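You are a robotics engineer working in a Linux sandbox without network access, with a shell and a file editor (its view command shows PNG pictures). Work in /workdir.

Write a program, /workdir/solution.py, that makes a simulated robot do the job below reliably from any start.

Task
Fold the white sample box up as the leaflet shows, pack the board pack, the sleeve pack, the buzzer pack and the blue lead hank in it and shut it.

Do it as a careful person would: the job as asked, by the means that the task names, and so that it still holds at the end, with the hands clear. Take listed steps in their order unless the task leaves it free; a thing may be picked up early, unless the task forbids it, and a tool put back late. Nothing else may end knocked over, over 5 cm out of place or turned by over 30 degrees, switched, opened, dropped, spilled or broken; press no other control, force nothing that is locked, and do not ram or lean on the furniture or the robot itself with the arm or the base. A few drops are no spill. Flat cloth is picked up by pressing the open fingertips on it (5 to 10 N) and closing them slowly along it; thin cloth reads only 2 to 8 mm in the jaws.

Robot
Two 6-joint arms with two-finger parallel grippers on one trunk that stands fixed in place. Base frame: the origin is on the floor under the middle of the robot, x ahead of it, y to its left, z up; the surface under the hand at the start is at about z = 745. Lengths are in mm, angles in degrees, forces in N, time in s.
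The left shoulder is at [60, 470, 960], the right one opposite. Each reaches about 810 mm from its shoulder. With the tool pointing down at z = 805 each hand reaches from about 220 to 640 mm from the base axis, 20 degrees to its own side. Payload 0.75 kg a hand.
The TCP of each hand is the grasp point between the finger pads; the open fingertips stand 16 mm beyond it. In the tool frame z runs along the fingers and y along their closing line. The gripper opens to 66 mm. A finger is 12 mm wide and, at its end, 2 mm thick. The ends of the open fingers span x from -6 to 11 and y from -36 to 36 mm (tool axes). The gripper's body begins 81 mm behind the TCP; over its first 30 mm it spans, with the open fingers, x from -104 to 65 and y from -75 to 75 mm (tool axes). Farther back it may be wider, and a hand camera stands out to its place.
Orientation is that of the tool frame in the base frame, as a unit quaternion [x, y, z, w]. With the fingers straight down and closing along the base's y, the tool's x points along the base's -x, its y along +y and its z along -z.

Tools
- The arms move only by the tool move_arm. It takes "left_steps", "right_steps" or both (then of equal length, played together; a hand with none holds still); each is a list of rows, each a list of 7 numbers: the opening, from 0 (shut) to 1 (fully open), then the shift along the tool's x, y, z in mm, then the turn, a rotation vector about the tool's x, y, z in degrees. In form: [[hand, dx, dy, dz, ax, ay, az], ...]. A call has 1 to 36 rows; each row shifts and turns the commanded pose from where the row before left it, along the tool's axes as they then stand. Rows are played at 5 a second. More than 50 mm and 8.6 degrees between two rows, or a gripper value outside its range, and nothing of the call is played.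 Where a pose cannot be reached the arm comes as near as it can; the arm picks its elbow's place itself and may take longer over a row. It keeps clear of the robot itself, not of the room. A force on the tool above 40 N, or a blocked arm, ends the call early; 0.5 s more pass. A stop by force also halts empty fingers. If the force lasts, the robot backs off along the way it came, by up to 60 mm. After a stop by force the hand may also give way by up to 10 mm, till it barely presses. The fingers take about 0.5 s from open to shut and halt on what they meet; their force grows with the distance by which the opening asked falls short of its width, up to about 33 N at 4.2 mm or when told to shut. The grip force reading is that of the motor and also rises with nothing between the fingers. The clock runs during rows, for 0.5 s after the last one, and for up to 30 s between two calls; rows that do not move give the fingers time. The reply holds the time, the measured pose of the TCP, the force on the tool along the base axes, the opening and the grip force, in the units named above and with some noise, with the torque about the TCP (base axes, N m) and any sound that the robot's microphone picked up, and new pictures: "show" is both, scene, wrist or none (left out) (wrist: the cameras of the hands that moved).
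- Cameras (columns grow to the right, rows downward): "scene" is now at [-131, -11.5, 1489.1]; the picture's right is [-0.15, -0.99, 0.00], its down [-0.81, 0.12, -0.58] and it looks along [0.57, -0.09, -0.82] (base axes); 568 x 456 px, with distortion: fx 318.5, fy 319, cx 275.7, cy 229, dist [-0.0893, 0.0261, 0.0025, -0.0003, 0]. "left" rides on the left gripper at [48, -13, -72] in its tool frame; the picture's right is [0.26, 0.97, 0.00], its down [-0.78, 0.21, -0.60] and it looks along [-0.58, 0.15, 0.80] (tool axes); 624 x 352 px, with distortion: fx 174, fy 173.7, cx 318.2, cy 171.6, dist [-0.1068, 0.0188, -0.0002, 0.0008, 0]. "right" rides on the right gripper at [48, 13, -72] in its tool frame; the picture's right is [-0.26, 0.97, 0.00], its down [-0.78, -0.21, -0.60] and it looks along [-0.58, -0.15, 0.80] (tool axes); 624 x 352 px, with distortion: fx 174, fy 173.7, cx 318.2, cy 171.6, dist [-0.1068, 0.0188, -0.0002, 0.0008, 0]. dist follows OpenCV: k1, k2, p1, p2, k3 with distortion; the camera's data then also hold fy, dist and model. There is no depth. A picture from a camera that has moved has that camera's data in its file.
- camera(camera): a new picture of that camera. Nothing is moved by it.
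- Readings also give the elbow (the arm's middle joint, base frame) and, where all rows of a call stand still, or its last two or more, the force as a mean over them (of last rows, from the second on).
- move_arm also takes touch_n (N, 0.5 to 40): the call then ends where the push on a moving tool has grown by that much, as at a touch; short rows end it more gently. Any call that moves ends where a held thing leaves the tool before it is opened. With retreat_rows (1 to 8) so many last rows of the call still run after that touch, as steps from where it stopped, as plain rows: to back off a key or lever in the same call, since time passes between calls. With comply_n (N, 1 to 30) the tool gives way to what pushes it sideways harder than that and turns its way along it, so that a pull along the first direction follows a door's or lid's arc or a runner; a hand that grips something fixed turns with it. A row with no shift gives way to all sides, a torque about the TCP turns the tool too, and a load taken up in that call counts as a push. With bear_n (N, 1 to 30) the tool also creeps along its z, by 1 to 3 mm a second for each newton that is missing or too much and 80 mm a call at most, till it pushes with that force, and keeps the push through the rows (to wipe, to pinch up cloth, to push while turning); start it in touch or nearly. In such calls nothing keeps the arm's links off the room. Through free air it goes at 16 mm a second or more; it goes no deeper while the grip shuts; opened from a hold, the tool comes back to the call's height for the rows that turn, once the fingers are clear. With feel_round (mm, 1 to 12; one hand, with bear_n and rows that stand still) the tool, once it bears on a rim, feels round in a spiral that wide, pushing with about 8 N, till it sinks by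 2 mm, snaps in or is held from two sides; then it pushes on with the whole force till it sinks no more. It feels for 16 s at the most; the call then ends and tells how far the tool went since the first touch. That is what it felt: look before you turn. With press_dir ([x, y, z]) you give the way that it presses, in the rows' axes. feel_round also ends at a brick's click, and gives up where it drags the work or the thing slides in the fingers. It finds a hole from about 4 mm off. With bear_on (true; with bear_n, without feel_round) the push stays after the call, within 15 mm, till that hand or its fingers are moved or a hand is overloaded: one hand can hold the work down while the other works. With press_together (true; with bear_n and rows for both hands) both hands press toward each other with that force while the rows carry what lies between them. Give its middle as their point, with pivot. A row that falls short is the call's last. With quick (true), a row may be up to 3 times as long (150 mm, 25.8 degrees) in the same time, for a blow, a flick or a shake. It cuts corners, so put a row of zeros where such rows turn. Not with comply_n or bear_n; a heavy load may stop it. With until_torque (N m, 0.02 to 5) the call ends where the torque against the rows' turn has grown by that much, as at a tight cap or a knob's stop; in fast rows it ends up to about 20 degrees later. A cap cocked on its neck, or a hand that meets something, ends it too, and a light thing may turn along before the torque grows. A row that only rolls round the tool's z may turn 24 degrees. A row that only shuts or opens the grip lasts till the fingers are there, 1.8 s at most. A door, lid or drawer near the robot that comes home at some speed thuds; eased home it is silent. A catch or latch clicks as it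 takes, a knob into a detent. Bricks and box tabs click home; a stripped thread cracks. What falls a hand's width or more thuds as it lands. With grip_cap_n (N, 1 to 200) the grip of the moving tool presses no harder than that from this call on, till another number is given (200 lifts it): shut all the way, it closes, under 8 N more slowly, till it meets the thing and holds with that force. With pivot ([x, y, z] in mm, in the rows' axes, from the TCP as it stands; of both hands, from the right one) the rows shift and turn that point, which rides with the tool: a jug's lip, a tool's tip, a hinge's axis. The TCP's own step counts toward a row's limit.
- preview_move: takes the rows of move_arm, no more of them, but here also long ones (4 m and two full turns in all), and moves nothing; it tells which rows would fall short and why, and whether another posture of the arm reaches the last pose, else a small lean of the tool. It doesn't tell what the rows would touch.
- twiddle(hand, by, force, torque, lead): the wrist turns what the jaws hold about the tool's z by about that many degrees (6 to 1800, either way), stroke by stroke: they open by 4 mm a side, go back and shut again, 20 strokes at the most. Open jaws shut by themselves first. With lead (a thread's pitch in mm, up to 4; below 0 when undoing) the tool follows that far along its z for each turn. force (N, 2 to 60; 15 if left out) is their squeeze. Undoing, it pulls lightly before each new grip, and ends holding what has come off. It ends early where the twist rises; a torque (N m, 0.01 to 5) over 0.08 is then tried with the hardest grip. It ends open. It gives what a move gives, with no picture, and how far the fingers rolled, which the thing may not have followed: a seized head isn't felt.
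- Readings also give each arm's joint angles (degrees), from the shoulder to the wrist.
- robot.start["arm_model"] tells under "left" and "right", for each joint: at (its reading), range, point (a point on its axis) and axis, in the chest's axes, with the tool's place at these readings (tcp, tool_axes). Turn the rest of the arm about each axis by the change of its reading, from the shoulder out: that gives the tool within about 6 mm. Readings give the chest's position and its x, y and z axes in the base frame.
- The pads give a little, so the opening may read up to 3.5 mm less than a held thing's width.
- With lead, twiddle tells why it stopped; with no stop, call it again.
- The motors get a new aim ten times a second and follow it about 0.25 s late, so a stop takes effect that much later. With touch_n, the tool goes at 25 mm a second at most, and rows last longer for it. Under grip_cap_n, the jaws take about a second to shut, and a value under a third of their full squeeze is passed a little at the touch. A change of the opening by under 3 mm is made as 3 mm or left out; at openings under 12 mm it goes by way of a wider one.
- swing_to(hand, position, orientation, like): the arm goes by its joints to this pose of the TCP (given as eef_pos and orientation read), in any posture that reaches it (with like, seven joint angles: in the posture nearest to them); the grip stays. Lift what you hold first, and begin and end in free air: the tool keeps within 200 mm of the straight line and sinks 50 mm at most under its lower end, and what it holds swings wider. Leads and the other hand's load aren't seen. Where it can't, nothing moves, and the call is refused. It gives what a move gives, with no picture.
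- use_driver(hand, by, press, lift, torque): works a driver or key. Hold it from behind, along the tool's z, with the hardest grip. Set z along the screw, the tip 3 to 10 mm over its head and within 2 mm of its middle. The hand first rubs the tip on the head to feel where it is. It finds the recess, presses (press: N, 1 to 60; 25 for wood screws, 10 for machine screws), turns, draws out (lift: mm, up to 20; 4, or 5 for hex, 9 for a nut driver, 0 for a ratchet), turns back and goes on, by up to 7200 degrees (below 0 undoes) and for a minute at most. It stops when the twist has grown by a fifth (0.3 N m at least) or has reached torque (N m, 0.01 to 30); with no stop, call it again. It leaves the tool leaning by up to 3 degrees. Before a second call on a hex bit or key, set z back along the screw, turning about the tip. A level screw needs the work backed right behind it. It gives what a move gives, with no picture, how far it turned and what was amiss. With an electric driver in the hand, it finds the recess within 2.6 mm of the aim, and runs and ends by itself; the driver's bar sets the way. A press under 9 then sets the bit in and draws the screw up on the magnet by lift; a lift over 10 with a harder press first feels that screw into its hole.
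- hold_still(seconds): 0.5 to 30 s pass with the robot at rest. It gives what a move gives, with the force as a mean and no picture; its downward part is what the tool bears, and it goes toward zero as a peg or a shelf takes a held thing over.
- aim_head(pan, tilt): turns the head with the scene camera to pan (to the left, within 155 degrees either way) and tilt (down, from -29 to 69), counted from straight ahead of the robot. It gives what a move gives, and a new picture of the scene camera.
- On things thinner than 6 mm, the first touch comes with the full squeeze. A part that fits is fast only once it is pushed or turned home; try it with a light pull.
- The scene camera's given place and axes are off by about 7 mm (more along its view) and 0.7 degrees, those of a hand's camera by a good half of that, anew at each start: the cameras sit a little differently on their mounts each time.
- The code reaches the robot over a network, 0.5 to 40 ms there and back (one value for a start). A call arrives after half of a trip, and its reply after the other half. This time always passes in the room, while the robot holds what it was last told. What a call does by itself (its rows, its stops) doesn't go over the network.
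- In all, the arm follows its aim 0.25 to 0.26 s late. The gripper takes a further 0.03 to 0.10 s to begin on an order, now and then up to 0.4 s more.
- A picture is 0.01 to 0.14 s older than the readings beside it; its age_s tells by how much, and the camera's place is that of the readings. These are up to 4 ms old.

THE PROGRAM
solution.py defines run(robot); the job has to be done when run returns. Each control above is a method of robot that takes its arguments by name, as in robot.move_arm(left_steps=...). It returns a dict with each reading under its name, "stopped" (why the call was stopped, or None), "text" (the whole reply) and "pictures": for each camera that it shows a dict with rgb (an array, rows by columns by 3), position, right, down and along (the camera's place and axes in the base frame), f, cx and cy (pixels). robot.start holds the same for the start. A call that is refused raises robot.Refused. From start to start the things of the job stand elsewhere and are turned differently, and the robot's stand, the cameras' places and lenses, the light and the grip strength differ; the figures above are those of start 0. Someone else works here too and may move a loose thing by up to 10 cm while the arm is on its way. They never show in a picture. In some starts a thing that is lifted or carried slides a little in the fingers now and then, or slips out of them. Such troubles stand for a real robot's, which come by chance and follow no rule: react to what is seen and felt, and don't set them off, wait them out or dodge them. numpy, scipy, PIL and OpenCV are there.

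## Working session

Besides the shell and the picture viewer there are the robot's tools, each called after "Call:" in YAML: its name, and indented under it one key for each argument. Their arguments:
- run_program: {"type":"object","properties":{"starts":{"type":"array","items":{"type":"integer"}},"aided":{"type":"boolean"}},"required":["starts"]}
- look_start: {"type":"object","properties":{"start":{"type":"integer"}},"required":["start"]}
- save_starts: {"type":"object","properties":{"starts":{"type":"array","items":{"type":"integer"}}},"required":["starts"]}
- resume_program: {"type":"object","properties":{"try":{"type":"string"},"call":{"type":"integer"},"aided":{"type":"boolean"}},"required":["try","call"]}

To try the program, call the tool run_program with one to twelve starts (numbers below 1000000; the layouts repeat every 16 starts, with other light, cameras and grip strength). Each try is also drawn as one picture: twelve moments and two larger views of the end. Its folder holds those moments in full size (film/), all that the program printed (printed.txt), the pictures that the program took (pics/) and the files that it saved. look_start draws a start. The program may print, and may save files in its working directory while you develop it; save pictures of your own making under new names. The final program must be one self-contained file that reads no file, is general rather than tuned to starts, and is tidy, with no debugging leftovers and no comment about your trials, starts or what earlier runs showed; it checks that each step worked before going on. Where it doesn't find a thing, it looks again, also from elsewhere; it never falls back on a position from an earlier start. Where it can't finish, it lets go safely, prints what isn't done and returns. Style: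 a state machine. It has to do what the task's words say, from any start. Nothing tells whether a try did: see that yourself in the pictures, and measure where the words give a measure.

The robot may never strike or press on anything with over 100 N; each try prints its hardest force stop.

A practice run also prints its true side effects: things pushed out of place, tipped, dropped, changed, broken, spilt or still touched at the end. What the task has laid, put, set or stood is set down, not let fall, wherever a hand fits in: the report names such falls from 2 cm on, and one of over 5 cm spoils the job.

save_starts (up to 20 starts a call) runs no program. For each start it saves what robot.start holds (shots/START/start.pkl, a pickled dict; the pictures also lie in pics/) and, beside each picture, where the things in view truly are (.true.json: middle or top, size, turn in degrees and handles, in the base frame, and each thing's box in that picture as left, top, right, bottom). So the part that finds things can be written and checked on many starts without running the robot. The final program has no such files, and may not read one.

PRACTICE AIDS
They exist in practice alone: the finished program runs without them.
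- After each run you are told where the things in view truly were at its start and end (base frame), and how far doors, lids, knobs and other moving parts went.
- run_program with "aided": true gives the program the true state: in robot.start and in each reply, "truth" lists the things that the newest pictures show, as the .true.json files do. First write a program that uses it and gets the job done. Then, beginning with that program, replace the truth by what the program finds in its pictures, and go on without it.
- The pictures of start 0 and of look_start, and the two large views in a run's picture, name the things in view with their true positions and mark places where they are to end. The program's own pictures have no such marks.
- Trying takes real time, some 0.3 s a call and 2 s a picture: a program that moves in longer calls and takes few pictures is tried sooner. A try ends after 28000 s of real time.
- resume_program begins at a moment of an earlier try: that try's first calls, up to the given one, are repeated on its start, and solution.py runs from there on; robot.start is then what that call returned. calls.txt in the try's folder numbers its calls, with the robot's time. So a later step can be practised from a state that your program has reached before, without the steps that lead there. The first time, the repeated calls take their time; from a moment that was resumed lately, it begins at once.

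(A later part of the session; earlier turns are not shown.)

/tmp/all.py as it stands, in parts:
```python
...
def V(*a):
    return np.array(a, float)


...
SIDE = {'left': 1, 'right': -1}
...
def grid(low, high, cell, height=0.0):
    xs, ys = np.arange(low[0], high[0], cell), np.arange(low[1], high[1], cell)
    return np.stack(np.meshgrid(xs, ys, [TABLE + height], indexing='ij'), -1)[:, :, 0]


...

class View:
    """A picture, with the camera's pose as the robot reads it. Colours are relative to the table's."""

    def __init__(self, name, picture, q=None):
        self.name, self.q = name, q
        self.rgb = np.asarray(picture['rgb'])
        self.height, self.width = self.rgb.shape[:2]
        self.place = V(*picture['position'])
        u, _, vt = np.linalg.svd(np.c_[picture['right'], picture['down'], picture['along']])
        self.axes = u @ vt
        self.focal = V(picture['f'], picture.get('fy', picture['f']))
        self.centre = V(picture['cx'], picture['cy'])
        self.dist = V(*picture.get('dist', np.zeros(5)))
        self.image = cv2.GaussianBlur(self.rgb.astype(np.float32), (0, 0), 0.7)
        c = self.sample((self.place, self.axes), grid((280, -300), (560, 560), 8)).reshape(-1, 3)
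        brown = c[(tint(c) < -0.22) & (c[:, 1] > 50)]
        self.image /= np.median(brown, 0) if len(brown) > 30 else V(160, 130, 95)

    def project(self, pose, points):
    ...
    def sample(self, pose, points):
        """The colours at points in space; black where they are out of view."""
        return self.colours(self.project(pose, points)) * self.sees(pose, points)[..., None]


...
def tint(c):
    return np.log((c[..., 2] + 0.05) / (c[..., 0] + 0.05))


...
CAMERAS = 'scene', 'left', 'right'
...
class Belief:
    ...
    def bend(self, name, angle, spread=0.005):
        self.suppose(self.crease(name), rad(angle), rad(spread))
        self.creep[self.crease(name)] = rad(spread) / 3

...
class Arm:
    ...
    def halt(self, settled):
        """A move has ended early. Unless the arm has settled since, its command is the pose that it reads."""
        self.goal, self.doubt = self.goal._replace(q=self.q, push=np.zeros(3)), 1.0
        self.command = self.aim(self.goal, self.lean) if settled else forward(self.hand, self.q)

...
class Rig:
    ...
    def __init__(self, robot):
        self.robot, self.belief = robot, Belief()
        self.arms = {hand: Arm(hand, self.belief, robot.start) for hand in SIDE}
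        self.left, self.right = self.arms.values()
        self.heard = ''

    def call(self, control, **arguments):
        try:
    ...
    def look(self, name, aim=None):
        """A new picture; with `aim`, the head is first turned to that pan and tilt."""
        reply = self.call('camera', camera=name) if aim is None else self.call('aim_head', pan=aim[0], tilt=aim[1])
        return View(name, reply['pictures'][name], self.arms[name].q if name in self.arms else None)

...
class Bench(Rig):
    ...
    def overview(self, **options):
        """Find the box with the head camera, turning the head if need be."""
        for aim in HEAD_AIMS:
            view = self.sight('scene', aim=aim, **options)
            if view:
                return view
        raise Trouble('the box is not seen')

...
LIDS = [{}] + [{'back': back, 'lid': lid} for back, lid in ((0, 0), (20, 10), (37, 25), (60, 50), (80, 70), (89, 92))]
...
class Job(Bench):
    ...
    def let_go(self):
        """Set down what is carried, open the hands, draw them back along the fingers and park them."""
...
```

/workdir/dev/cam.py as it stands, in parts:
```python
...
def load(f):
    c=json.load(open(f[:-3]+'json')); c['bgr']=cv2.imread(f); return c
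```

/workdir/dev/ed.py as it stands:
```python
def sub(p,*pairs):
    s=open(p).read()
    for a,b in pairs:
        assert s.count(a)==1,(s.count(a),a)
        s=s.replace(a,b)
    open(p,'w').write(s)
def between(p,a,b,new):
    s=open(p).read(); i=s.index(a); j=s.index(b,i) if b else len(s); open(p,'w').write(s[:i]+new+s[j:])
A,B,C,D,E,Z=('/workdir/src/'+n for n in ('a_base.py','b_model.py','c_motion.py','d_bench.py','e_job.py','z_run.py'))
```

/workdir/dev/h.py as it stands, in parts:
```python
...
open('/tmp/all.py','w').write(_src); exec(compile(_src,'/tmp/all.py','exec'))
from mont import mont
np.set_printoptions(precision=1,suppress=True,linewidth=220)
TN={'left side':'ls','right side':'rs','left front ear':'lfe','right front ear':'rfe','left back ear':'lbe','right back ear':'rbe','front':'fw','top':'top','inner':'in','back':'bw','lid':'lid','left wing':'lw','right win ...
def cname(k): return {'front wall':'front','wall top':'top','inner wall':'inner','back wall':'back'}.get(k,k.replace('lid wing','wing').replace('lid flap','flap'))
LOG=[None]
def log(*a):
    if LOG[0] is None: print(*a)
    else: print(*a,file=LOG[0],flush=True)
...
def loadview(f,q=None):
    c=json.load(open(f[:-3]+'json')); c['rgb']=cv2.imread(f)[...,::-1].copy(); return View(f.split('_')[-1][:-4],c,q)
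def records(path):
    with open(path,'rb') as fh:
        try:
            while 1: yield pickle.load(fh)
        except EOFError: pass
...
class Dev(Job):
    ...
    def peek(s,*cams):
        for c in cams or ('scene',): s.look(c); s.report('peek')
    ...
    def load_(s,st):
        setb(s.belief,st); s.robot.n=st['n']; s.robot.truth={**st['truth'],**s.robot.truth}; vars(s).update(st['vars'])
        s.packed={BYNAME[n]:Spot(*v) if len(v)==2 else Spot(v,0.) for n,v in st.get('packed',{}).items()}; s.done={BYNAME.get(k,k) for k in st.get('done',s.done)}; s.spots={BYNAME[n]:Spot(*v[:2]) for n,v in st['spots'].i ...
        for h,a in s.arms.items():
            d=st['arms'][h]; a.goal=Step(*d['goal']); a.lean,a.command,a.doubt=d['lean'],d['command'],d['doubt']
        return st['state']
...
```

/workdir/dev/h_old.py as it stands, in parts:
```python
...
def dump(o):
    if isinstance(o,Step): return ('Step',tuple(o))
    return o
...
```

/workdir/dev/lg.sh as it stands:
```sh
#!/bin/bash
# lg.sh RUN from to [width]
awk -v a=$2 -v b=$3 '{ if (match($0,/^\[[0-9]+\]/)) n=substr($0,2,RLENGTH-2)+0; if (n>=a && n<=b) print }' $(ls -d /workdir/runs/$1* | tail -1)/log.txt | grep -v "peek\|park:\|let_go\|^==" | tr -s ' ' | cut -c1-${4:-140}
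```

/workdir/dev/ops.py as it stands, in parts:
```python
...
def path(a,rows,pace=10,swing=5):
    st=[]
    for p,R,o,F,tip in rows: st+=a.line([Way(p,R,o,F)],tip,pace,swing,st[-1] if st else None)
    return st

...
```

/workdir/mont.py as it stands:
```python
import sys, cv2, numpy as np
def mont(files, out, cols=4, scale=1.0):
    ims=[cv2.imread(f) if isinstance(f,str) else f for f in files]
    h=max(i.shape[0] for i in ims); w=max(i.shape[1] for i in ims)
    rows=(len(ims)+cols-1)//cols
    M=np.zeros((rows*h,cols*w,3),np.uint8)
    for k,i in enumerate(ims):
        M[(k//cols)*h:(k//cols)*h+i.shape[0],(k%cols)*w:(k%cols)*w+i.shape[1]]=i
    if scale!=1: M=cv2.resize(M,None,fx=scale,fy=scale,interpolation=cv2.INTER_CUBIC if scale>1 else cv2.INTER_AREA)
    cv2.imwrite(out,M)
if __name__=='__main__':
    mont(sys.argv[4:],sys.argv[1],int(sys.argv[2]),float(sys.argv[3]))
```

```bash
cd /workdir && du -sh runs shots 2>/dev/null; ls -d runs/*/pics | wc -l; cat > /tmp/c2.py <<'E'
import sys; sys.path.insert(0,'/workdir/dev')
from h import *
out=[]; seen=set()
for d in sorted(glob.glob('/workdir/runs/*'))[::-1]:
    st=d.split('start')[-1]; fs=sorted(glob.glob(d+'/pics/*.png'))
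    if st in seen or len(fs)<25: continue
    seen.add(st)
    for f in fs:
        try: v=loadview(f)
        except Exception as e: continue
        v.image=cv2.GaussianBlur(v.rgb.astype(np.float32),(0,0),.7); c=v.sample((v.place,v.axes),grid((280,-300),(560,560),8)).reshape(-1,3)
        out.append((st,f,v.name,c[c[:,1]>50].astype(np.float16)))
pickle.dump(out,open('/tmp/cols.pkl','wb')); print(len(out),len(seen))
E
time python3 /tmp/c2.py
```

```text
8.2G	runs
48M	shots
271
11867 159
real	3m37.188s
user	3m18.766s
sys	0m9.492s
```

```bash
cd /workdir && cat > /tmp/c3.py <<'E'
import sys; sys.path.insert(0,'/workdir/dev')
from h import *
from collections import defaultdict
np.set_printoptions(precision=2)
out=pickle.load(open('/tmp/cols.pkl','rb')); G=defaultdict(list)
for st,f,name,c in out:
    c=c.astype(float); t=tint(c)
    if len(t)<=30: G[st,name].append((f,np.nan,np.nan,np.nan,0,len(t))); continue
    old=np.median(t[t<-.22]) if (t<-.22).sum()>30 else np.nan
    m=np.sort(t)[30]
    for _ in range(3): m=np.median(t[t<m+.25])
    card=np.median(t[t>m+.3]) if (t>m+.3).sum()>30 else np.nan
    G[st,name].append((f,old,m,card,(t<m+.25).sum(),len(t)))
rows=[]
for k,v in G.items():
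    a=np.array([x[1:] for x in v],float); T=np.nanmedian(a[:,1]); 
    rows.append((k,T,np.nanmedian(a[:,2]),np.nanmin(a[:,1])-T,np.nanmax(a[:,1])-T,(np.abs(a[:,0]-T)>.2).sum(),(np.abs(a[:,1]-T)>.2).sum(),np.isnan(a[:,0]).sum(),len(a)))
for name in CAMERAS:
    r=np.array([x[1:] for x in rows if x[0][1]==name]); print(name,'table',np.percentile(r[:,0],[0,5,50,95,100]),'card',np.nanpercentile(r[:,1],[0,5,50,95,100]),'lo',np.percentile(r[:,2],[0,5,50]),'hi',np.percentile(r[:,3],[50,95,100]),'old bad',r[:,4].sum(),'new bad',r[:,5].sum(),'none',r[:,6].sum(),'of',r[:,7].sum())
for x in rows:
    if x[5] or x[6]: print(x[0],np.array(x[1:]))
E
python3 /tmp/c3.py 2>&1 | grep -v Warn | head -70
```

```text
scene table [-0.75 -0.61 -0.48 -0.35 -0.28] card [-0.2  -0.14 -0.04  0.03  0.11] lo [-0.03 -0.01 -0.01] hi [0.03 0.06 0.09] old bad 0.0 new bad 0.0 none 0.0 of 3605.0
left table [-1.29 -0.69 -0.56 -0.42 -0.34] card [-0.32 -0.17 -0.07  0.03  0.11] lo [-1.   -0.91 -0.62] hi [0.1  0.5  0.78] old bad 53.0 new bad 430.0 none 28.0 of 3965.0
right table [-0.8  -0.69 -0.56 -0.44 -0.37] card [-0.28 -0.19 -0.08  0.02  0.06] lo [-1.15 -0.87 -0.07] hi [0.08 0.14 0.58] old bad 57.0 new bad 47.0 none 9.0 of 4297.0
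('870013', 'left') [-0.66 -0.16 -0.45  0.11  0.    1.    0.   24.  ]
('870013', 'right') [-0.52 -0.05 -0.75  0.1   0.    1.    0.   26.  ]
('960003', 'left') [-0.69 -0.16 -0.6   0.54  0.    2.    1.   23.  ]
('960003', 'right') [-0.69 -0.18 -0.1   0.09  2.    0.    0.   28.  ]
('950004', 'left') [-0.45 -0.01 -0.91  0.08  0.    1.    0.   26.  ]
('940002', 'left') [-0.8  -0.24 -0.05  0.1  32.    0.    0.   41.  ]
('930014', 'left') [-0.56 -0.08 -0.95  0.06  0.    1.    0.   23.  ]
('920015', 'left') [-0.63 -0.13 -0.9   0.1   0.    2.    0.   24.  ]
('920015', 'right') [-0.69 -0.18 -0.06  0.12  1.    0.    0.   24.  ]
('910013', 'left') [-0.57 -0.06 -0.83  0.13  0.    6.    0.   26.  ]
('890011', 'left') [-0.61 -0.13 -0.91  0.1   0.    3.    0.   23.  ]
('850011', 'left') [-0.63 -0.12 -0.91  0.05  0.    1.    0.   23.  ]
('850011', 'right') [-0.67 -0.17 -0.08  0.09  2.    0.    0.   27.  ]
('810008', 'left') [-0.57 -0.06 -0.87  0.51  0.    8.    1.   24.  ]
('800007', 'left') [-0.49  0.02 -0.23  0.14  0.    1.    0.   23.  ]
('780005', 'left') [-0.58 -0.09 -0.81  0.1   0.   12.    0.   26.  ]
('780005', 'right') [-0.58 -0.1  -0.88  0.09  0.    2.    0.   24.  ]
('770004', 'left') [-0.67 -0.14 -0.88  0.11  0.    8.    0.   27.  ]
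('770004', 'right') [-0.65 -0.06 -0.85  0.09  0.    1.    0.   24.  ]
('760003', 'left') [-0.62 -0.11 -0.48  0.51  0.    3.    1.   23.  ]
('750002', 'left') [-0.7  -0.17 -0.8   0.1   0.    6.    0.   23.  ]
('750002', 'right') [-0.6  -0.09 -0.1   0.58  1.    1.    0.   27.  ]
('740001', 'left') [-0.55 -0.07 -0.87  0.06  0.    4.    0.   25.  ]
('730000', 'left') [-0.52 -0.05 -0.78  0.06  0.    1.    0.   23.  ]
('97208', 'left') [-0.61 -0.08 -0.9   0.13  0.    2.    0.   25.  ]
('710014', 'left') [-0.74 -0.21 -1.    0.09  2.    1.    0.   23.  ]
('680010', 'left') [-0.57 -0.07 -0.87  0.08  0.    3.    0.   26.  ]
('30000', 'left') [-0.54 -0.05 -0.82  0.05  0.    1.    0.   25.  ]
('215', 'left') [-0.66 -0.11 -0.8   0.12  0.    2.    0.   24.  ]
('161', 'left') [-0.48 -0.01 -0.83  0.1   0.    9.    0.   27.  ]
('690011', 'left') [-0.59 -0.1  -0.87  0.06  0.    2.    0.   23.  ]
('670008', 'left') [-0.5   0.01 -0.82  0.12  0.    4.    0.   25.  ]
('660007', 'left') [-0.38  0.11 -0.79  0.11  0.    3.    0.   27.  ]
('640004', 'right') [-0.67 -0.19 -0.07  0.05  2.    0.    0.   30.  ]
('630002', 'left') [-0.44  0.06 -0.79  0.09  0.    6.    0.   23.  ]
('630002', 'right') [-0.62 -0.15 -0.09  0.48  0.    1.    1.   26.  ]
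('620001', 'left') [-0.42 -0.01 -0.87  0.08  0.    2.    0.   25.  ]
('63604', 'left') [-0.39  0.02 -0.66  0.05  0.    1.    0.   16.  ]
('130813', 'left') [-0.67 -0.14 -0.39  0.12  0.    1.    0.   17.  ]
('260005', 'left') [-1.29 -0.32 -0.1   0.78 15.    6.    0.   15.  ]
('540009', 'right') [-0.76 -0.24 -0.06  0.1  13.    0.    0.   25.  ]
('530005', 'left') [-0.44  0.02 -0.68  0.1   0.   10.    0.   25.  ]
('530005', 'right') [-0.51 -0.05 -0.83  0.08  0.    1.    0.   25.  ]
('520003', 'left') [-0.55 -0.05 -0.07  0.5   0.    1.    1.   24.  ]
('440015', 'left') [-0.46  0.01 -0.89  0.13  0.    6.    0.   24.  ]
('440015', 'right') [-0.57 -0.1  -0.89  0.08  0.    1.    0.   27.  ]
('420013', 'left') [-0.61 -0.1  -0.87  0.12  0.    4.    0.   24.  ]
('360015', 'left') [-0.47  0.02 -0.83  0.1   0.    6.    0.   24.  ]
('340013', 'right') [-0.6  -0.06 -0.75  0.07  0.    1.    1.   29.  ]
('290008', 'left') [-0.62 -0.11 -0.87  0.12  0.    5.    0.   23.  ]
('280007', 'left') [-0.66 -0.13 -0.64  0.13  0.    1.    0.   23.  ]
('280007', 'right') [-0.61 -0.1  -0.87  0.09  0.    1.    0.   23.  ]
('270006', 'left') [-0.67 -0.18 -0.89  0.15  1.    2.    0.   24.  ]
('270006', 'right') [-0.72 -0.22 -0.06  0.07  6.    0.    0.   27.  ]
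('240004', 'left') [-0.76 -0.2  -0.92  0.08  0.   11.    0.   25.  ]
('240004', 'right') [-0.8  -0.26 -0.06  0.09  9.    0.    0.   30.  ]
('230003', 'left') [-0.66 -0.13 -0.04  0.53  0.    1.    1.   24.  ]
('220002', 'left') [-0.5  -0.02 -0.76  0.1   0.    4.    0.   23.  ]
('220002', 'right') [-0.54 -0.05 -0.07  0.49  0.    1.    1.   28.  ]
('210001', 'left') [-0.6  -0.1  -0.87  0.07  0.   10.    0.   25.  ]
('200000', 'right') [-0.64 -0.19 -0.04  0.05  2.    0.    0.   31.  ]
('74805', 'left') [-0.45  0.01 -0.9   0.11  0.    7.    0.   24.  ]
('52402', 'left') [-0.55 -0.04 -0.81  0.1   0.    3.    0.   26.  ]
('52402', 'right') [-0.58 -0.07 -0.74  0.51  0.    4.    1.   46.  ]
('153215', 'left') [-0.62 -0.1  -0.9   0.12  0.    7.    0.   24.  ]
('153215', 'right') [-0.62 -0.13 -0.94  0.1   0.    1.    0.   31.  ]
('108410', 'left') [-0.46  0.02 -0.84  0.1   0.    7.    0.   24.  ]
```

```bash
cd /workdir && cat > /tmp/c4.py <<'E'
import sys; sys.path.insert(0,'/workdir/dev')
from h import *
from collections import defaultdict
np.set_printoptions(precision=2)
out=pickle.load(open('/tmp/cols.pkl','rb')); G=defaultdict(list)
T=np.arange(-1.1,-.1,.02); cnt={}
for st,f,name,c in out:
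    if '/000_' in f: continue
    c=c.astype(float); t=tint(c); k=st,name
    cnt[k]=cnt.get(k,1)+(np.abs(t[:,None,None]-T-[[0],[.49]])<.1).sum(0)
    tt=T[cnt[k].prod(0).argmax()]
    old=np.median(c[t<-.22],0) if (t<-.22).sum()>30 else V(160,130,95)
    m=np.abs(t-tt)<.25; new=np.median(c[m],0) if m.sum()>30 else V(np.nan,np.nan,np.nan)
    G[k].append((tt,*np.log(new/old),m.sum(),*new,f))
for name in CAMERAS:
    ks=[k for k in G if k[1]==name]; A=[np.array([x[:-1] for x in G[k]]) for k in ks]
    print(name,'final',np.percentile([a[-1,0] for a in A],[0,5,50,95,100]),'drift',np.percentile([np.abs(a[:,0]-a[-1,0]).max() for a in A],[50,95,99,100]))
    a=np.vstack(A); print('  change g',np.nanpercentile(a[:,2],[0,.5,2,10,50,90,98,99.5,100]),'few',np.isnan(a[:,2]).sum(),'median colour',np.nanmedian(a[:,5:8],0), np.nanpercentile(a[:,6],[1,10,90,99]))
for k in G:
    for x in G[k]:
        if x[2]>.1 or np.isnan(x[2]): print(x[-1][14:],np.array(x[:-1]))
E
python3 /tmp/c4.py 2>&1 | grep -v Warn | head -70
```

```text
scene final [-0.78 -0.6  -0.5  -0.4  -0.34] drift [0.02 0.04 0.06 0.1 ]
  change g [-0.02 -0.01 -0.   -0.    0.    0.    0.01  0.01  0.03] few 0 median colour [167.88 139.75 103.  ] [101.38 120.91 163.62 182.16]
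left final [-0.78 -0.66 -0.56 -0.44 -0.36] drift [0.04 0.06 0.06 0.08]
  change g [-0.79 -0.69 -0.04 -0.    0.    0.01  0.03  0.06  0.55] few 31 median colour [127.44 102.44  72.98] [ 71.59  86.19 118.53 135.28]
right final [-0.78 -0.68 -0.58 -0.44 -0.4 ] drift [0.02 0.06 0.09 0.12]
  change g [-0.64 -0.18 -0.04 -0.01  0.    0.01  0.03  0.07  0.29] few 12 median colour [127.31 101.44  72.12] [ 73.64  85.25 127.71 162.87]
112_start870013/pics/344_right.png [ -0.52  -0.01   0.12   0.05 380.   140.75 113.53  80.25]
111_start960003/pics/013_left.png [-0.68   nan   nan   nan  0.     nan   nan   nan]
111_start960003/pics/164_left.png [ -0.68   0.54   0.55   0.35 141.   149.   116.5   79.75]
111_start960003/pics/183_left.png [ -0.68   0.22   0.14   0.09 183.   138.38 110.69  75.44]
111_start960003/pics/026_right.png [ -0.72   0.14   0.12   0.02 499.   126.56  91.75  58.53]
111_start900012/pics/309_right.png [-0.58   nan   nan   nan 29.     nan   nan   nan]
111_start860012/pics/347_right.png [-0.46   nan   nan   nan 28.     nan   nan   nan]
110_start830010/pics/060_right.png [ -0.66   0.13   0.1    0.05  90.   127.44  98.62  65.72]
110_start810008/pics/013_left.png [-0.58   nan   nan   nan 11.     nan   nan   nan]
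110_start760003/pics/013_left.png [-0.62   nan   nan   nan  9.     nan   nan   nan]
110_start750002/pics/061_right.png [-0.58   nan   nan   nan 24.     nan   nan   nan]
110_start750002/pics/340_right.png [ -0.58   0.14   0.14   0.03 500.   150.5  116.84  80.59]
097_start630002/pics/061_right.png [-0.6  nan  nan  nan 15.   nan  nan  nan]
093_start520003/pics/013_left.png [-0.6  nan  nan  nan 11.   nan  nan  nan]
093_start340013/pics/061_right.png [-0.58   nan   nan   nan  0.     nan   nan   nan]
093_start340013/pics/078_right.png [ -0.58   0.31   0.29   0.2  910.   208.69 170.19 116.22]
093_start340013/pics/363_right.png [ -0.58   0.23   0.13   0.01 611.   178.88 138.5   91.  ]
092_start280007/pics/160_left.png [ -0.62   0.24   0.26   0.1  498.   175.88 138.88  99.97]
092_start270006/pics/193_left.png [ -0.68   0.2    0.1    0.   339.   145.   113.    77.12]
092_start230003/pics/013_left.png [-0.68   nan   nan   nan  6.     nan   nan   nan]
092_start230003/pics/016_left.png [-0.68   nan   nan   nan 29.     nan   nan   nan]
092_start220002/pics/060_right.png [-0.52   nan   nan   nan 17.     nan   nan   nan]
091_start52402/pics/063_right.png [-0.54   nan   nan   nan 25.     nan   nan   nan]
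089_start211/pics/014_left.png [-0.54   nan   nan   nan  8.     nan   nan   nan]
080_start90211/pics/013_left.png [-0.62   nan   nan   nan  8.     nan   nan   nan]
080_start90211/pics/016_left.png [-0.62   nan   nan   nan 22.     nan   nan   nan]
080_start250010/pics/071_right.png [-0.58   nan   nan   nan  0.     nan   nan   nan]
078_start162/pics/063_right.png [-0.56   nan   nan   nan 27.     nan   nan   nan]
078_start162/pics/073_right.png [-0.56   nan   nan   nan  9.     nan   nan   nan]
067_start140/pics/318_right.png [-0.64   nan   nan   nan 23.     nan   nan   nan]
067_start135/pics/207_left.png [-0.6  nan  nan  nan 17.   nan  nan  nan]
067_start131/pics/014_left.png [-0.64   nan   nan   nan 24.     nan   nan   nan]
067_start131/pics/017_left.png [-0.64   nan   nan   nan 20.     nan   nan   nan]
067_start115/pics/014_left.png [-0.56   nan   nan   nan  4.     nan   nan   nan]
067_start115/pics/051_right.png [ -0.64   0.27   0.24   0.17  54.   115.66  92.91  68.56]
066_start110/pics/220_left.png [-0.56   nan   nan   nan 20.     nan   nan   nan]
066_start102/pics/029_right.png [ -0.62   0.08   0.1    0.11 262.   146.19 119.94  85.34]
059_start39/pics/232_left.png [-0.66   nan   nan   nan 23.     nan   nan   nan]
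059_start31/pics/217_left.png [-0.48   nan   nan   nan 15.     nan   nan   nan]
059_start31/pics/254_left.png [-0.48   nan   nan   nan  7.     nan   nan   nan]
059_start31/pics/280_left.png [-0.48   nan   nan   nan 24.     nan   nan   nan]
059_start31/pics/301_left.png [-0.48   nan   nan   nan 12.     nan   nan   nan]
059_start31/pics/327_left.png [-0.48   nan   nan   nan 21.     nan   nan   nan]
059_start29/pics/233_left.png [-0.58   nan   nan   nan 15.     nan   nan   nan]
059_start29/pics/399_right.png [ -0.56   0.08   0.11   0.1  404.   177.88 143.56 106.47]
059_start27/pics/241_left.png [-0.52   nan   nan   nan 10.     nan   nan   nan]
059_start27/pics/268_left.png [-0.52   nan   nan   nan 13.     nan   nan   nan]
059_start27/pics/298_left.png [-0.52   nan   nan   nan 21.     nan   nan   nan]
059_start27/pics/322_left.png [-0.52   nan   nan   nan 10.     nan   nan   nan]
059_start27/pics/348_left.png [-0.52   nan   nan   nan 13.     nan   nan   nan]
059_start25/pics/411_right.png [ -0.6    0.08   0.1    0.04 266.   117.34  98.88  73.25]
058_start35/pics/014_left.png [-0.64   nan   nan   nan 16.     nan   nan   nan]
058_start35/pics/051_right.png [ -0.68   0.22   0.14   0.03  44.   104.81  79.59  58.22]
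058_start17/pics/234_left.png [-0.54   nan   nan   nan  7.     nan   nan   nan]
056_start2/pics/060_right.png [-0.56   nan   nan   nan 20.     nan   nan   nan]
055_start19/pics/014_left.png [-0.66   nan   nan   nan  4.     nan   nan   nan]
055_start19/pics/017_left.png [-0.66   nan   nan   nan 23.     nan   nan   nan]
054_start3/pics/014_left.png [-0.62   nan   nan   nan 20.     nan   nan   nan]
```

```bash
cd /workdir && cat > /tmp/e.py <<'E'
import sys; sys.path.insert(0,'/workdir/dev')
from ed import *
sub(B,('''class View:
    """A picture, with the camera's pose as the robot reads it. Colours are relative to the table's."""

    def __init__(self, name, picture, q=None):
''','''# The tints in which a camera may show the table, and under each the tint that the card then has.
TINTS = np.arange(-1.1, -0.1, 0.02) + [[0], [0.49]]


class View:
    """A picture, with the camera's pose as the robot reads it. Colours are relative to the table's."""

    def __init__(self, name, picture, q, tally):
'''),('''        c = self.sample((self.place, self.axes), grid((280, -300), (560, 560), 8)).reshape(-1, 3)
        brown = c[(tint(c) < -0.22) & (c[:, 1] > 50)]
        self.image /= np.median(brown, 0) if len(brown) > 30 else V(160, 130, 95)
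''','''        self.image /= self.table_colour(tally)

    def table_colour(self, tally):
        """The table's colour, by the tally of TINTS over all of this camera's pictures, to which this one is added."""
        c = self.sample((self.place, self.axes), grid((280, -300), (560, 560), 8)).reshape(-1, 3)
        c = c[c[:, 1] > 50]
        tally += (np.abs(tint(c)[:, None, None] - TINTS) < 0.1).sum(0)
        brown = TINTS[0, tally.prod(0).argmax()]
        c = c[np.abs(tint(c) - brown) < 0.25]
        return np.median(c, 0) if len(c) > 30 else 100 * np.exp(brown * V(-0.4, 0, 0.6))
'''))
sub(C,('''        self.heard = ''

    def call''','''        self.tints = {camera: np.ones(TINTS.shape) for camera in CAMERAS}
        self.heard = ''

    def call'''),('''        return View(name, reply['pictures'][name], self.arms[name].q if name in self.arms else None)''',
'''        return View(name, reply['pictures'][name], self.arms[name].q if name in SIDE else None, self.tints[name])'''))
sub('/workdir/dev/h.py',('from mont import mont\n','''from mont import mont
_View=View
class View(_View):
    def __init__(s,n,p,q=None,t=None): super().__init__(n,p,q,np.ones(TINTS.shape) if t is None else t)
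'''))
E
python3 /tmp/e.py; cat dev/stub_borrow.py; dev/lg.sh 112 325 350 170
cat > solution.py <<'E'
import sys; sys.path.insert(0,'/workdir/dev')
from h import *
WATCH[:]=['left side','right side','front','top','back','lid','flap','left wing','right wing']
def run(robot):
    LOG[0]=open('log.txt','w'); j=Dev(robot)
    st=[s for s in records('/workdir/runs/112_start870013/ck2.pkl') if s['state']=='shut'][-1]
    j.load_(st); j.robot.n=334
    for a in j.arms.values(): a.goal=a.goal._replace(opening=a.opening); a.halt(settled=True)
    log(robot.start['text'][:1500])
    for n,v in (('back',90),('lid',66)): j.belief.bend(n,v)
    j.peek('scene','left','right')
    log({k:(t['centre'],t.get('now'),t.get('tilt')) for k,t in j.robot.truth.items() if k in j.robot.fresh})
    pl=j.play
    def play(*a,**k):
        pl(*a,**k); j.peek('scene'); log('   box',j.robot.truth['box']['centre'],j.robot.truth['box'].get('tilt'))
    j.play=play
    j.let_go(); j.play=pl
    j.overview(moved=12,guesses=LIDS)
E
```

```text
import sys; sys.path.insert(0,'/workdir/dev')
from h import *
WATCH[:]=['left side','right side','back','lid','flap','left wing','right wing']
class B(Dev):
    def restore(s):
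        st=[x for x in records('/workdir/runs/081_start9000/ck2.pkl') if x['state']=='shut'][0]
        tr=s.robot.truth; s.load_(st); s.robot.truth=tr; s.robot.n=297
        for a in s.arms.values(): a.halt(settled=True); a.goal=a.goal._replace(opening=a.opening)
        return 'shut'
def run(robot): drive(robot,troubles=3,cls=B)
[325] set_down:1085 r [-35.9 -27.7 70.9] lag [1.5 0.4 3.1] o 43.1 F 10 ls=90 rs=90 fw=89 top=90 bw=32 lid?=25 flap?=55 lw=92 rw?=91
[326] find_inside:972 SEE right (91, 12) [402. -16.1 -1.2] err [-2.2 2.5 0. ] fw=90/89 top=89/90 bw=35/32 lid=21/25 flap=53/55 rs=90/90 rbe=88/88 rfe=87/90 rw=90/91 ls=89
 blue l in_box 0.41 at [366. -40.1] 0 err [-3. 0.9] 0 tilt 0 z 758.0
[328] bring:1348 SEE scene (154, 5) [401.5 -13.9 -1.1] err [-2.7 4.7 0.1] fw=90/89 top=89/90 bw=35/32 lid=21/25 flap=53/55 rs=90/90 rbe=88/88 rfe=87/90 rw=90/91 ls=89/90 
[329] shut:1770 r [ 0.7 -109.8 74.5] lag [-0.7 -0.2 0.5] o 0.0 F 16 ls=90 rs=90 fw=89 top=90 bw=32 lid?=25 flap?=55 lw=92 rw?=91
[330] shut:1770 SEE right (53, 3) [400.5 -17.7 -1. ] err [-3.7 0.9 0.2] fw=90/89 top=89/90 bw=34/32 lid=21/25 flap=53/55 rs=90/90 rbe=88/88 rfe=87/90 rw=90/91 ls=89/90 lb
[331] shut:1771 r [ -1.1 -82.4 36. ] lag [1.1 0.4 2. ] o 0.0 F 15 ls=90 rs=90 fw=89 top=90 bw=32 lid=25 flap?=55 lw?=92 rw?=91
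[332] shut:1772 SEE scene (184, 6) [401.1 -14.9 -1.2] err [-3.1 3.7 0. ] fw=90/89 top=89/90 bw=34/32 lid=22/25 flap=53/55 rs=89/90 rbe=87/88 rfe=87/90 rw=90/91 ls=89/90 l
[333] shut:1775 l [ -0.4 287.7 73.4] lag [ 0.4 -1.4 -0.9] o 65.7 F 10 ls=90 rs=90 fw=89 top=90 bw?=32 lid=25 flap=55 lw=92 rw=91
[334] shut:1776 l [ -1.6 168.8 40.7] lag [1.6 0.2 1.2] o 65.7 F 12 ls?=90 rs?=90 fw=89 top=90 bw=32 lid=25 flap?=55 lw=92 rw=91
[335] shut:1779 l [-3.6 57. 51.2] lag [3.6 1.8 7.1] o 66.0 F 8 ls?=90 rs?=90 fw=90 top=90 bw=90 lid=64 flap=55 lw=92 rw?=91
[336] shut:1783 l [-1.2 56.2 49.3] lag [ 1.2 -1. 5.5] o 66.0 F 14 ls?=90 rs?=90 fw=90 top=90 bw=90 lid=71 flap=55 lw=92 rw?=91
[337] shut:1786 r [ -0.8 -73.1 98. ] lag [0.8 2.6 2.5] o 66.0 F 22 ls?=90 rs?=90 fw=89 top=90 bw=90 lid=71 flap=55 lw=92 rw?=91
[338] shut:1788 l [ 0.1 78. 42.9] lag [-0.1 -1. 3.1] o 0.0 F 13 ls?=90 rs?=90 fw=89 top=90 bw=89 lid=68 flap=55 lw=92 rw?=91
[339] shut:1790 r [ -0.2 -46.1 93.2] lag [0.2 1.1 0.3] o 41.9 F 16 ls?=90 rs?=90 fw=89 top=90 bw=88 lid=70 flap=112 lw=92 rw?=91
[340] shut:1793 r [ -2.4 -48.5 70.5] lag [ 2.4 -1.5 1. ] o 41.9 F 8 ls?=90 rs?=90 fw=89 top=90 bw=87 lid=80 flap=113 lw=92 rw?=91
[341] shut:1794 r [ -1.7 -65.7 54. ] lag [1.7 0.7 3. ] o 46.2 F 22 ls?=90 rs?=90 fw=89 top=90 bw=88 lid=94 flap=86 lw=91 rw?=91
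[343] shut:1797 l [ 0.8 139. 67.2] lag [-0.8 1. 2.8] o 0.0 F 16 ls=90 rs?=90 fw=89 top=90 bw=88 lid=95 flap=85 lw=91 rw=91
[344] shut:1798 r [ 0.1 -100. 117. ] lag [-0.1 -0. 3. ] o 46.2 F 21 ls?=90 rs?=90 fw=89 top=90 bw=88 lid=95 flap=85 lw=91 rw?=91
[348] inspect:1806 SEE scene (168, 9) [401.7 -15.8 -1.7] err [-3. 8.2 0.1] fw=90/89 top=89/90 bw=90/88 lid=92/95 flap=88/85 rs=89/90 rbe=88/90 rfe=87/90 rw=90/91 ls=89/90
```

Call:
resume_program:
  try: "111_start870013"
  call: 334
  aided: true

```text
start 870013: the program ran to its end; ended at 831 s after 16 calls; force stops 0; side effects: none; picture: runs/113_start870013/film.png
truly, at the start (base frame, mm): white sample box middle [486.0, 340.0, 746.0], turned 13.0 degrees; board pack middle [460.0, -228.0, 755.0], turned 62.0 degrees; white sample box inside top [486.0, 341.0, 748.0], turned 13.0 degrees; sleeve pack middle [437.0, 85.0, 754.0], turned 168.0 degrees; buzzer pack middle [609.0, -79.0, 754.0], turned 88.0 degrees; blue lead hank middle [470.0, -88.0, 755.0], turned -127.0 degrees; white sample box left side middle [377.0, 314.0, 746.0], turned to 0.0 degrees (shut 90.0, open 0.0); white sample box left front ear middle [401.0, 212.0, 746.0], turned to -0.0 degrees (shut 90.0, open 0.0); white sample box front wall middle [510.0, 238.0, 746.0], turned to -0.0 degrees (shut 90.0, open 0.0); white sample box wall top middle [517.0, 210.0, 746.0], turned to -0.0 degrees (shut 90.0, open 0.0); white sample box left back ear middle [353.0, 416.0, 746.0], turned to 0.0 degrees (shut 90.0, open 0.0); white sample box inner wall middle [523.0, 182.0, 746.0], turned to -0.0 degrees (shut 90.0, open 0.0); white sample box back wall middle [462.0, 442.0, 746.0], turned to -0.0 degrees (shut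 90.0, open 0.0); white sample box right side middle [595.0, 366.0, 746.0], turned to -0.0 degrees (shut 90.0, open 0.0); white sample box right front ear middle [619.0, 263.0, 746.0], turned to -0.0 degrees (shut 90.0, open 0.0); white sample box right back ear middle [571.0, 467.0, 746.0], turned to 0.0 degrees (shut 90.0, open 0.0)
truly, at the end (base frame, mm): white sample box middle [408.0, -64.0, 746.0], turned 0.0 degrees; board pack middle [437.0, -29.0, 758.0], turned 0.0 degrees; white sample box inside top [408.0, -63.0, 748.0], turned 0.0 degrees; sleeve pack middle [370.0, -33.0, 757.0], turned 179.0 degrees; buzzer pack middle [445.0, -89.0, 757.0], turned 0.0 degrees; blue lead hank middle [374.0, -88.0, 758.0], turned -180.0 degrees; white sample box wall top middle [407.0, -140.0, 797.0], turned to 90.8 degrees (shut 90.0, open 0.0); white sample box front wall middle [407.0, -144.0, 772.0], turned to 89.4 degrees (shut 90.0, open 0.0); white sample box inner wall middle [407.0, -137.0, 772.0], turned to 88.4 degrees (shut 90.0, open 0.0); white sample box lid middle [408.0, 47.0, 859.0], turned to 41.8 degrees (shut 90.0, open 0.0); white sample box left lid wing middle [327.0, 28.0, 862.0], turned to 91.7 degrees (shut 90.0, open 0.0); white sample box lid flap middle [408.0, 27.0, 941.0], turned to 66.1 degrees (shut 90.0, open 0.0); white sample box left side middle [321.0, -64.0, 772.0], turned to 89.6 degrees (shut 90.0, open 0.0)
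truly, parts that move: white sample box left side turns from 90 (shut) to 0 (open) degrees: 0 at the start, 0 to 153.5 on the way, 89.6 at the end; white sample box left front ear turns from 90 (shut) to 0 (open) degrees: -0 at the start, -53.8 to 142.3 on the way, 89.6 at the end; white sample box front wall turns from 90 (shut) to 0 (open) degrees: -0 at the start, -1.7 to 90.3 on the way, 89.4 at the end; white sample box wall top turns from 90 (shut) to 0 (open) degrees: -0 at the start, -0.2 to 91 on the way, 90.8 at the end; white sample box left back ear turns from 90 (shut) to 0 (open) degrees: 0 at the start, -53.8 to 142.8 on the way, 89.5 at the end; white sample box inner wall turns from 90 (shut) to 0 (open) degrees: -0 at the start, -0.1 to 111.8 on the way, 88.4 at the end; white sample box back wall turns from 90 (shut) to 0 (open) degrees: -0 at the start, -1.2 to 90.5 on the way, 49.1 at the end; white sample box right side turns from 90 (shut) to 0 (open) degrees: -0 at the start, -0 to 152.5 on the way, 90 at the end
```

```bash
cd /workdir && cut -c1-900 runs/113_start870013/log.txt; d=runs/113_start870013/pics; ls $d | grep png | tr '\n' ' '; cat > /tmp/z.py <<'E'
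import sys,glob,cv2,numpy as np
fs=sys.argv[2:]; T=[]
for f in fs:
    im=cv2.imread(f)
    im=cv2.resize(im[150:290,215:395],None,fx=2.8,fy=2.8,interpolation=cv2.INTER_CUBIC) if 'scene' in f else cv2.resize(im[:, 86:538],(504,392))
    cv2.putText(im,f.split('/')[-1][:-4],(4,18),0,.6,(0,0,255),2); T.append(im)
while len(T)%3: T.append(np.zeros_like(T[0]))
cv2.imwrite(sys.argv[1],np.vstack([np.hstack(T[i:i+3]) for i in range(0,len(T),3)]))
E
python3 /tmp/z.py /tmp/a.png $(ls $d/*.png | tail -10 | head -9)
```

```text
time: 816.0
left_eef_pos: [416.7, 73.6, 801.7]
left_orientation: [-0.035, 0.922, -0.386, 0.003]
left_contact_force: [4.4, -2.1, -0.9]
left_wrist_torque: [0.03, 0.05, -0.08]
left_opening: 0.0
left_gripper_force: 25.8
left_joint angles: [36.0, 37.3, 0.0, 100.0, 75.0, 35.1, -21.4]
left_elbow: [245.0, 335.0, 1163.0]
right_eef_pos: [406.4, -74.7, 828.8]
right_orientation: [0.012, 0.945, 0.328, 0.004]
right_contact_force: [-2.6, -2.9, 1.9]
right_wrist_torque: [-0.15, -0.27, -0.18]
right_opening: 40.6
right_gripper_force: 1.6
right_joint angles: [38.3, 32.3, 0.0, 98.5, 55.0, 35.6, -2.6]
right_elbow: [224.8, -339.1, 1181.9]
right joints allow a turn about the tool's z of: [170.0, -170.0]
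chest position: [0.2, -0.2, 960.0]
chest axes: [[1.0, 0.0, 0.0], [0.0, 1.0, 0.0], [0.0, 0.0, 1.0]]
head pan, tilt: [5.0, 51.9]
stopped in row 7 (right hand): the held thing left the tool; the commanded pose is now the measured one
[335] exp peek [402.  -16.1  -1.2] err [-7.7  8.9 -0.8] fw=90/89 top=89/91 bw=90/89 lid=66/76 flap=53/118 rs=90/90 rbe=88/90 rfe=87/90 rw=90/91 ls=89/90 lbe=87/90 lfe=87/90 lw=92/92
[336] exp peek [402.  -16.1  -1.2] err [-7.7  8.8 -0.7] fw=90/89 top=89/91 bw=90/89 lid=66/76 flap=53/118 rs=90/90 rbe=88/90 rfe=87/90 rw=90/91 ls=89/90 lbe=87/90 lfe=87/90 lw=92/92
[337] exp peek [402.  -16.1  -1.2] err [-7.6  8.7 -0.8] fw=90/89 top=89/91 bw=90/89 lid=66/76 flap=53/118 rs=90/90 rbe=88/90 rfe=87/90 rw=90/91 ls=89/90 lbe=87/90 lfe=87/90 lw=92/92
{'box': ([410.0, -25.0, 746.0], None, 0), 'buzzer pack': ([447.0, -51.0, 757.0], None, 0), 'left side': ([323.0, -24.0, 772.0], 89.6, None), 'front': ([409.0, -104.0, 772.0], 89.4, None), 'top': ([409.0, -101.0, 797.0], 90.8, None), 'inner': ([409.0, -97.0, 772.0], 88.4, None), 'back': ([410.0, 55.0, 772.0], 88.7, None), 'right side': ([496.0, -25.0, 772.0], 90.0, None), 'left wing': ([328.0, -24.0, 799.0], 91.7, None), 'lid': ([410.0, -16.0, 817.0], 75.8, None), 'flap': ([409.0, -82.0, 816.0], 118.5, None)}
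[338] let_go:1832 r [  3.4 -45.9  71. ] lag [-0.1 -0.5 -0.5] o 61.1 F 3 ls=90 rs=90 fw=89 top=91 bw=88 lid=71 flap=89 lw=92 rw?=91
[339] let_go:1832 peek [402.  -16.1  -1.2] err [-7.6  8.7 -0.8] fw=90/89 top=89/91 bw=90/88 lid=66/71 flap=53/89 rs=90/90 rbe=88/90 rfe=87/90 rw=90/91 ls=89/90 lbe=87/90 lfe=87/90 lw=92/92
   box [410.0, -25.0, 746.0] 0
[340] let_go:1832 l [ 2.1 77.3 43. ] lag [-0.1 -1.   0.2] o 19.8 F 2 ls=90 rs=90 fw=89 top=91 bw=89 lid=70 flap=95 lw=92 rw?=91
[341] let_go:1832 peek [402.  -16.1  -1.2] err [-8.4 15.9 -0.6] fw=90/89 top=89/91 bw=90/89 lid=66/70 flap=53/95 rs=90/90 rbe=88/90 rfe=87/90 rw=90/91 ls=89/90 lbe=87/90 lfe=87/90 lw=92/92
   box [410.0, -32.0, 746.0] 0
[342] let_go:1835 r [  1.  -82.   93.9] lag [ 1.6  3.8 16.3] o 61.1 F 17 ls=90 rs=90 fw=89 top=91 bw=87 lid=61 flap=66 lw=92 rw?=91
[343] let_go:1835 peek [402.  -16.1  -1.2] err [-5.6 47.7 -0.8] fw=90/89 top=89/91 bw=90/87 lid=66/61 flap=53/66 rs=90/90 rbe=88/90 rfe=87/90 rw=90/91 ls=89/90 lbe=87/90 lfe=87/90 lw=92/92
   box [408.0, -64.0, 746.0] 0
[344] park:847 r [-104.2 -416.3  216.9] lag [ 0.6  0.3 -2. ] o 66.0 F 13 ls=90 rs=90 fw=89 top=91 bw=49 lid=42 flap=66 lw=92 rw?=91
[345] park:847 peek [402.  -16.1  -1.2] err [-5.6 48.1 -0.8] fw=90/89 top=89/91 bw=90/49 lid=66/42 flap=53/66 rs=90/90 rbe=88/90 rfe=87/90 rw=90/91 ls=89/90 lbe=87/90 lfe=87/90 lw=92/92
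   box [408.0, -64.0, 746.0] 0
[346] let_go:1835 l [  3.2 108.5  88.5] lag [-1.4  2.9 -9.7] o 20.1 F 15 ls=90 rs=90 fw=89 top=91 bw=49 lid=42 flap=66 lw=92 rw?=91
[347] let_go:1835 peek [402.  -16.1  -1.2] err [-5.6 48.1 -0.8] fw=90/89 top=89/91 bw=90/49 lid=66/42 flap=53/66 rs=90/90 rbe=88/90 rfe=87/90 rw=90/91 ls=89/90 lbe=87/90 lfe=87/90 lw=92/92
   box [408.0, -64.0, 746.0] 0
[348] park:847 l [-120.3  443.   213.3] lag [-0.7  0.8  1.7] o 66.0 F 12 ls=90 rs?=90 fw=89 top=91 bw?=49 lid=42 flap=66 lw=92 rw?=91
[349] park:847 peek [402.  -16.1  -1.2] err [-5.6 48.  -0.9] fw=90/89 top=89/91 bw=90/49 lid=66/42 flap=53/66 rs=90/90 rbe=88/90 rfe=87/90 rw=90/91 ls=89/90 lbe=87/90 lfe=87/90 lw=92/92
   box [408.0, -64.0, 746.0] 0
[350] exp SEE scene (138, 7) [406.7 -12.7  -0.5] err [-0.9 51.4 -0.3] fw=90/89 top=89/91 bw=60/49 lid=46/42 flap=62/66 rs=90/90 rbe=88/90 rfe=87/90 rw=90/91 ls=89/90 lbe=87/90 lfe=87/90 lw=93/92
385_scene.png 386_left.png 387_right.png 389_scene.png 391_scene.png 393_scene.png 395_scene.png 397_scene.png 399_scene.png 400_scene.png 
```

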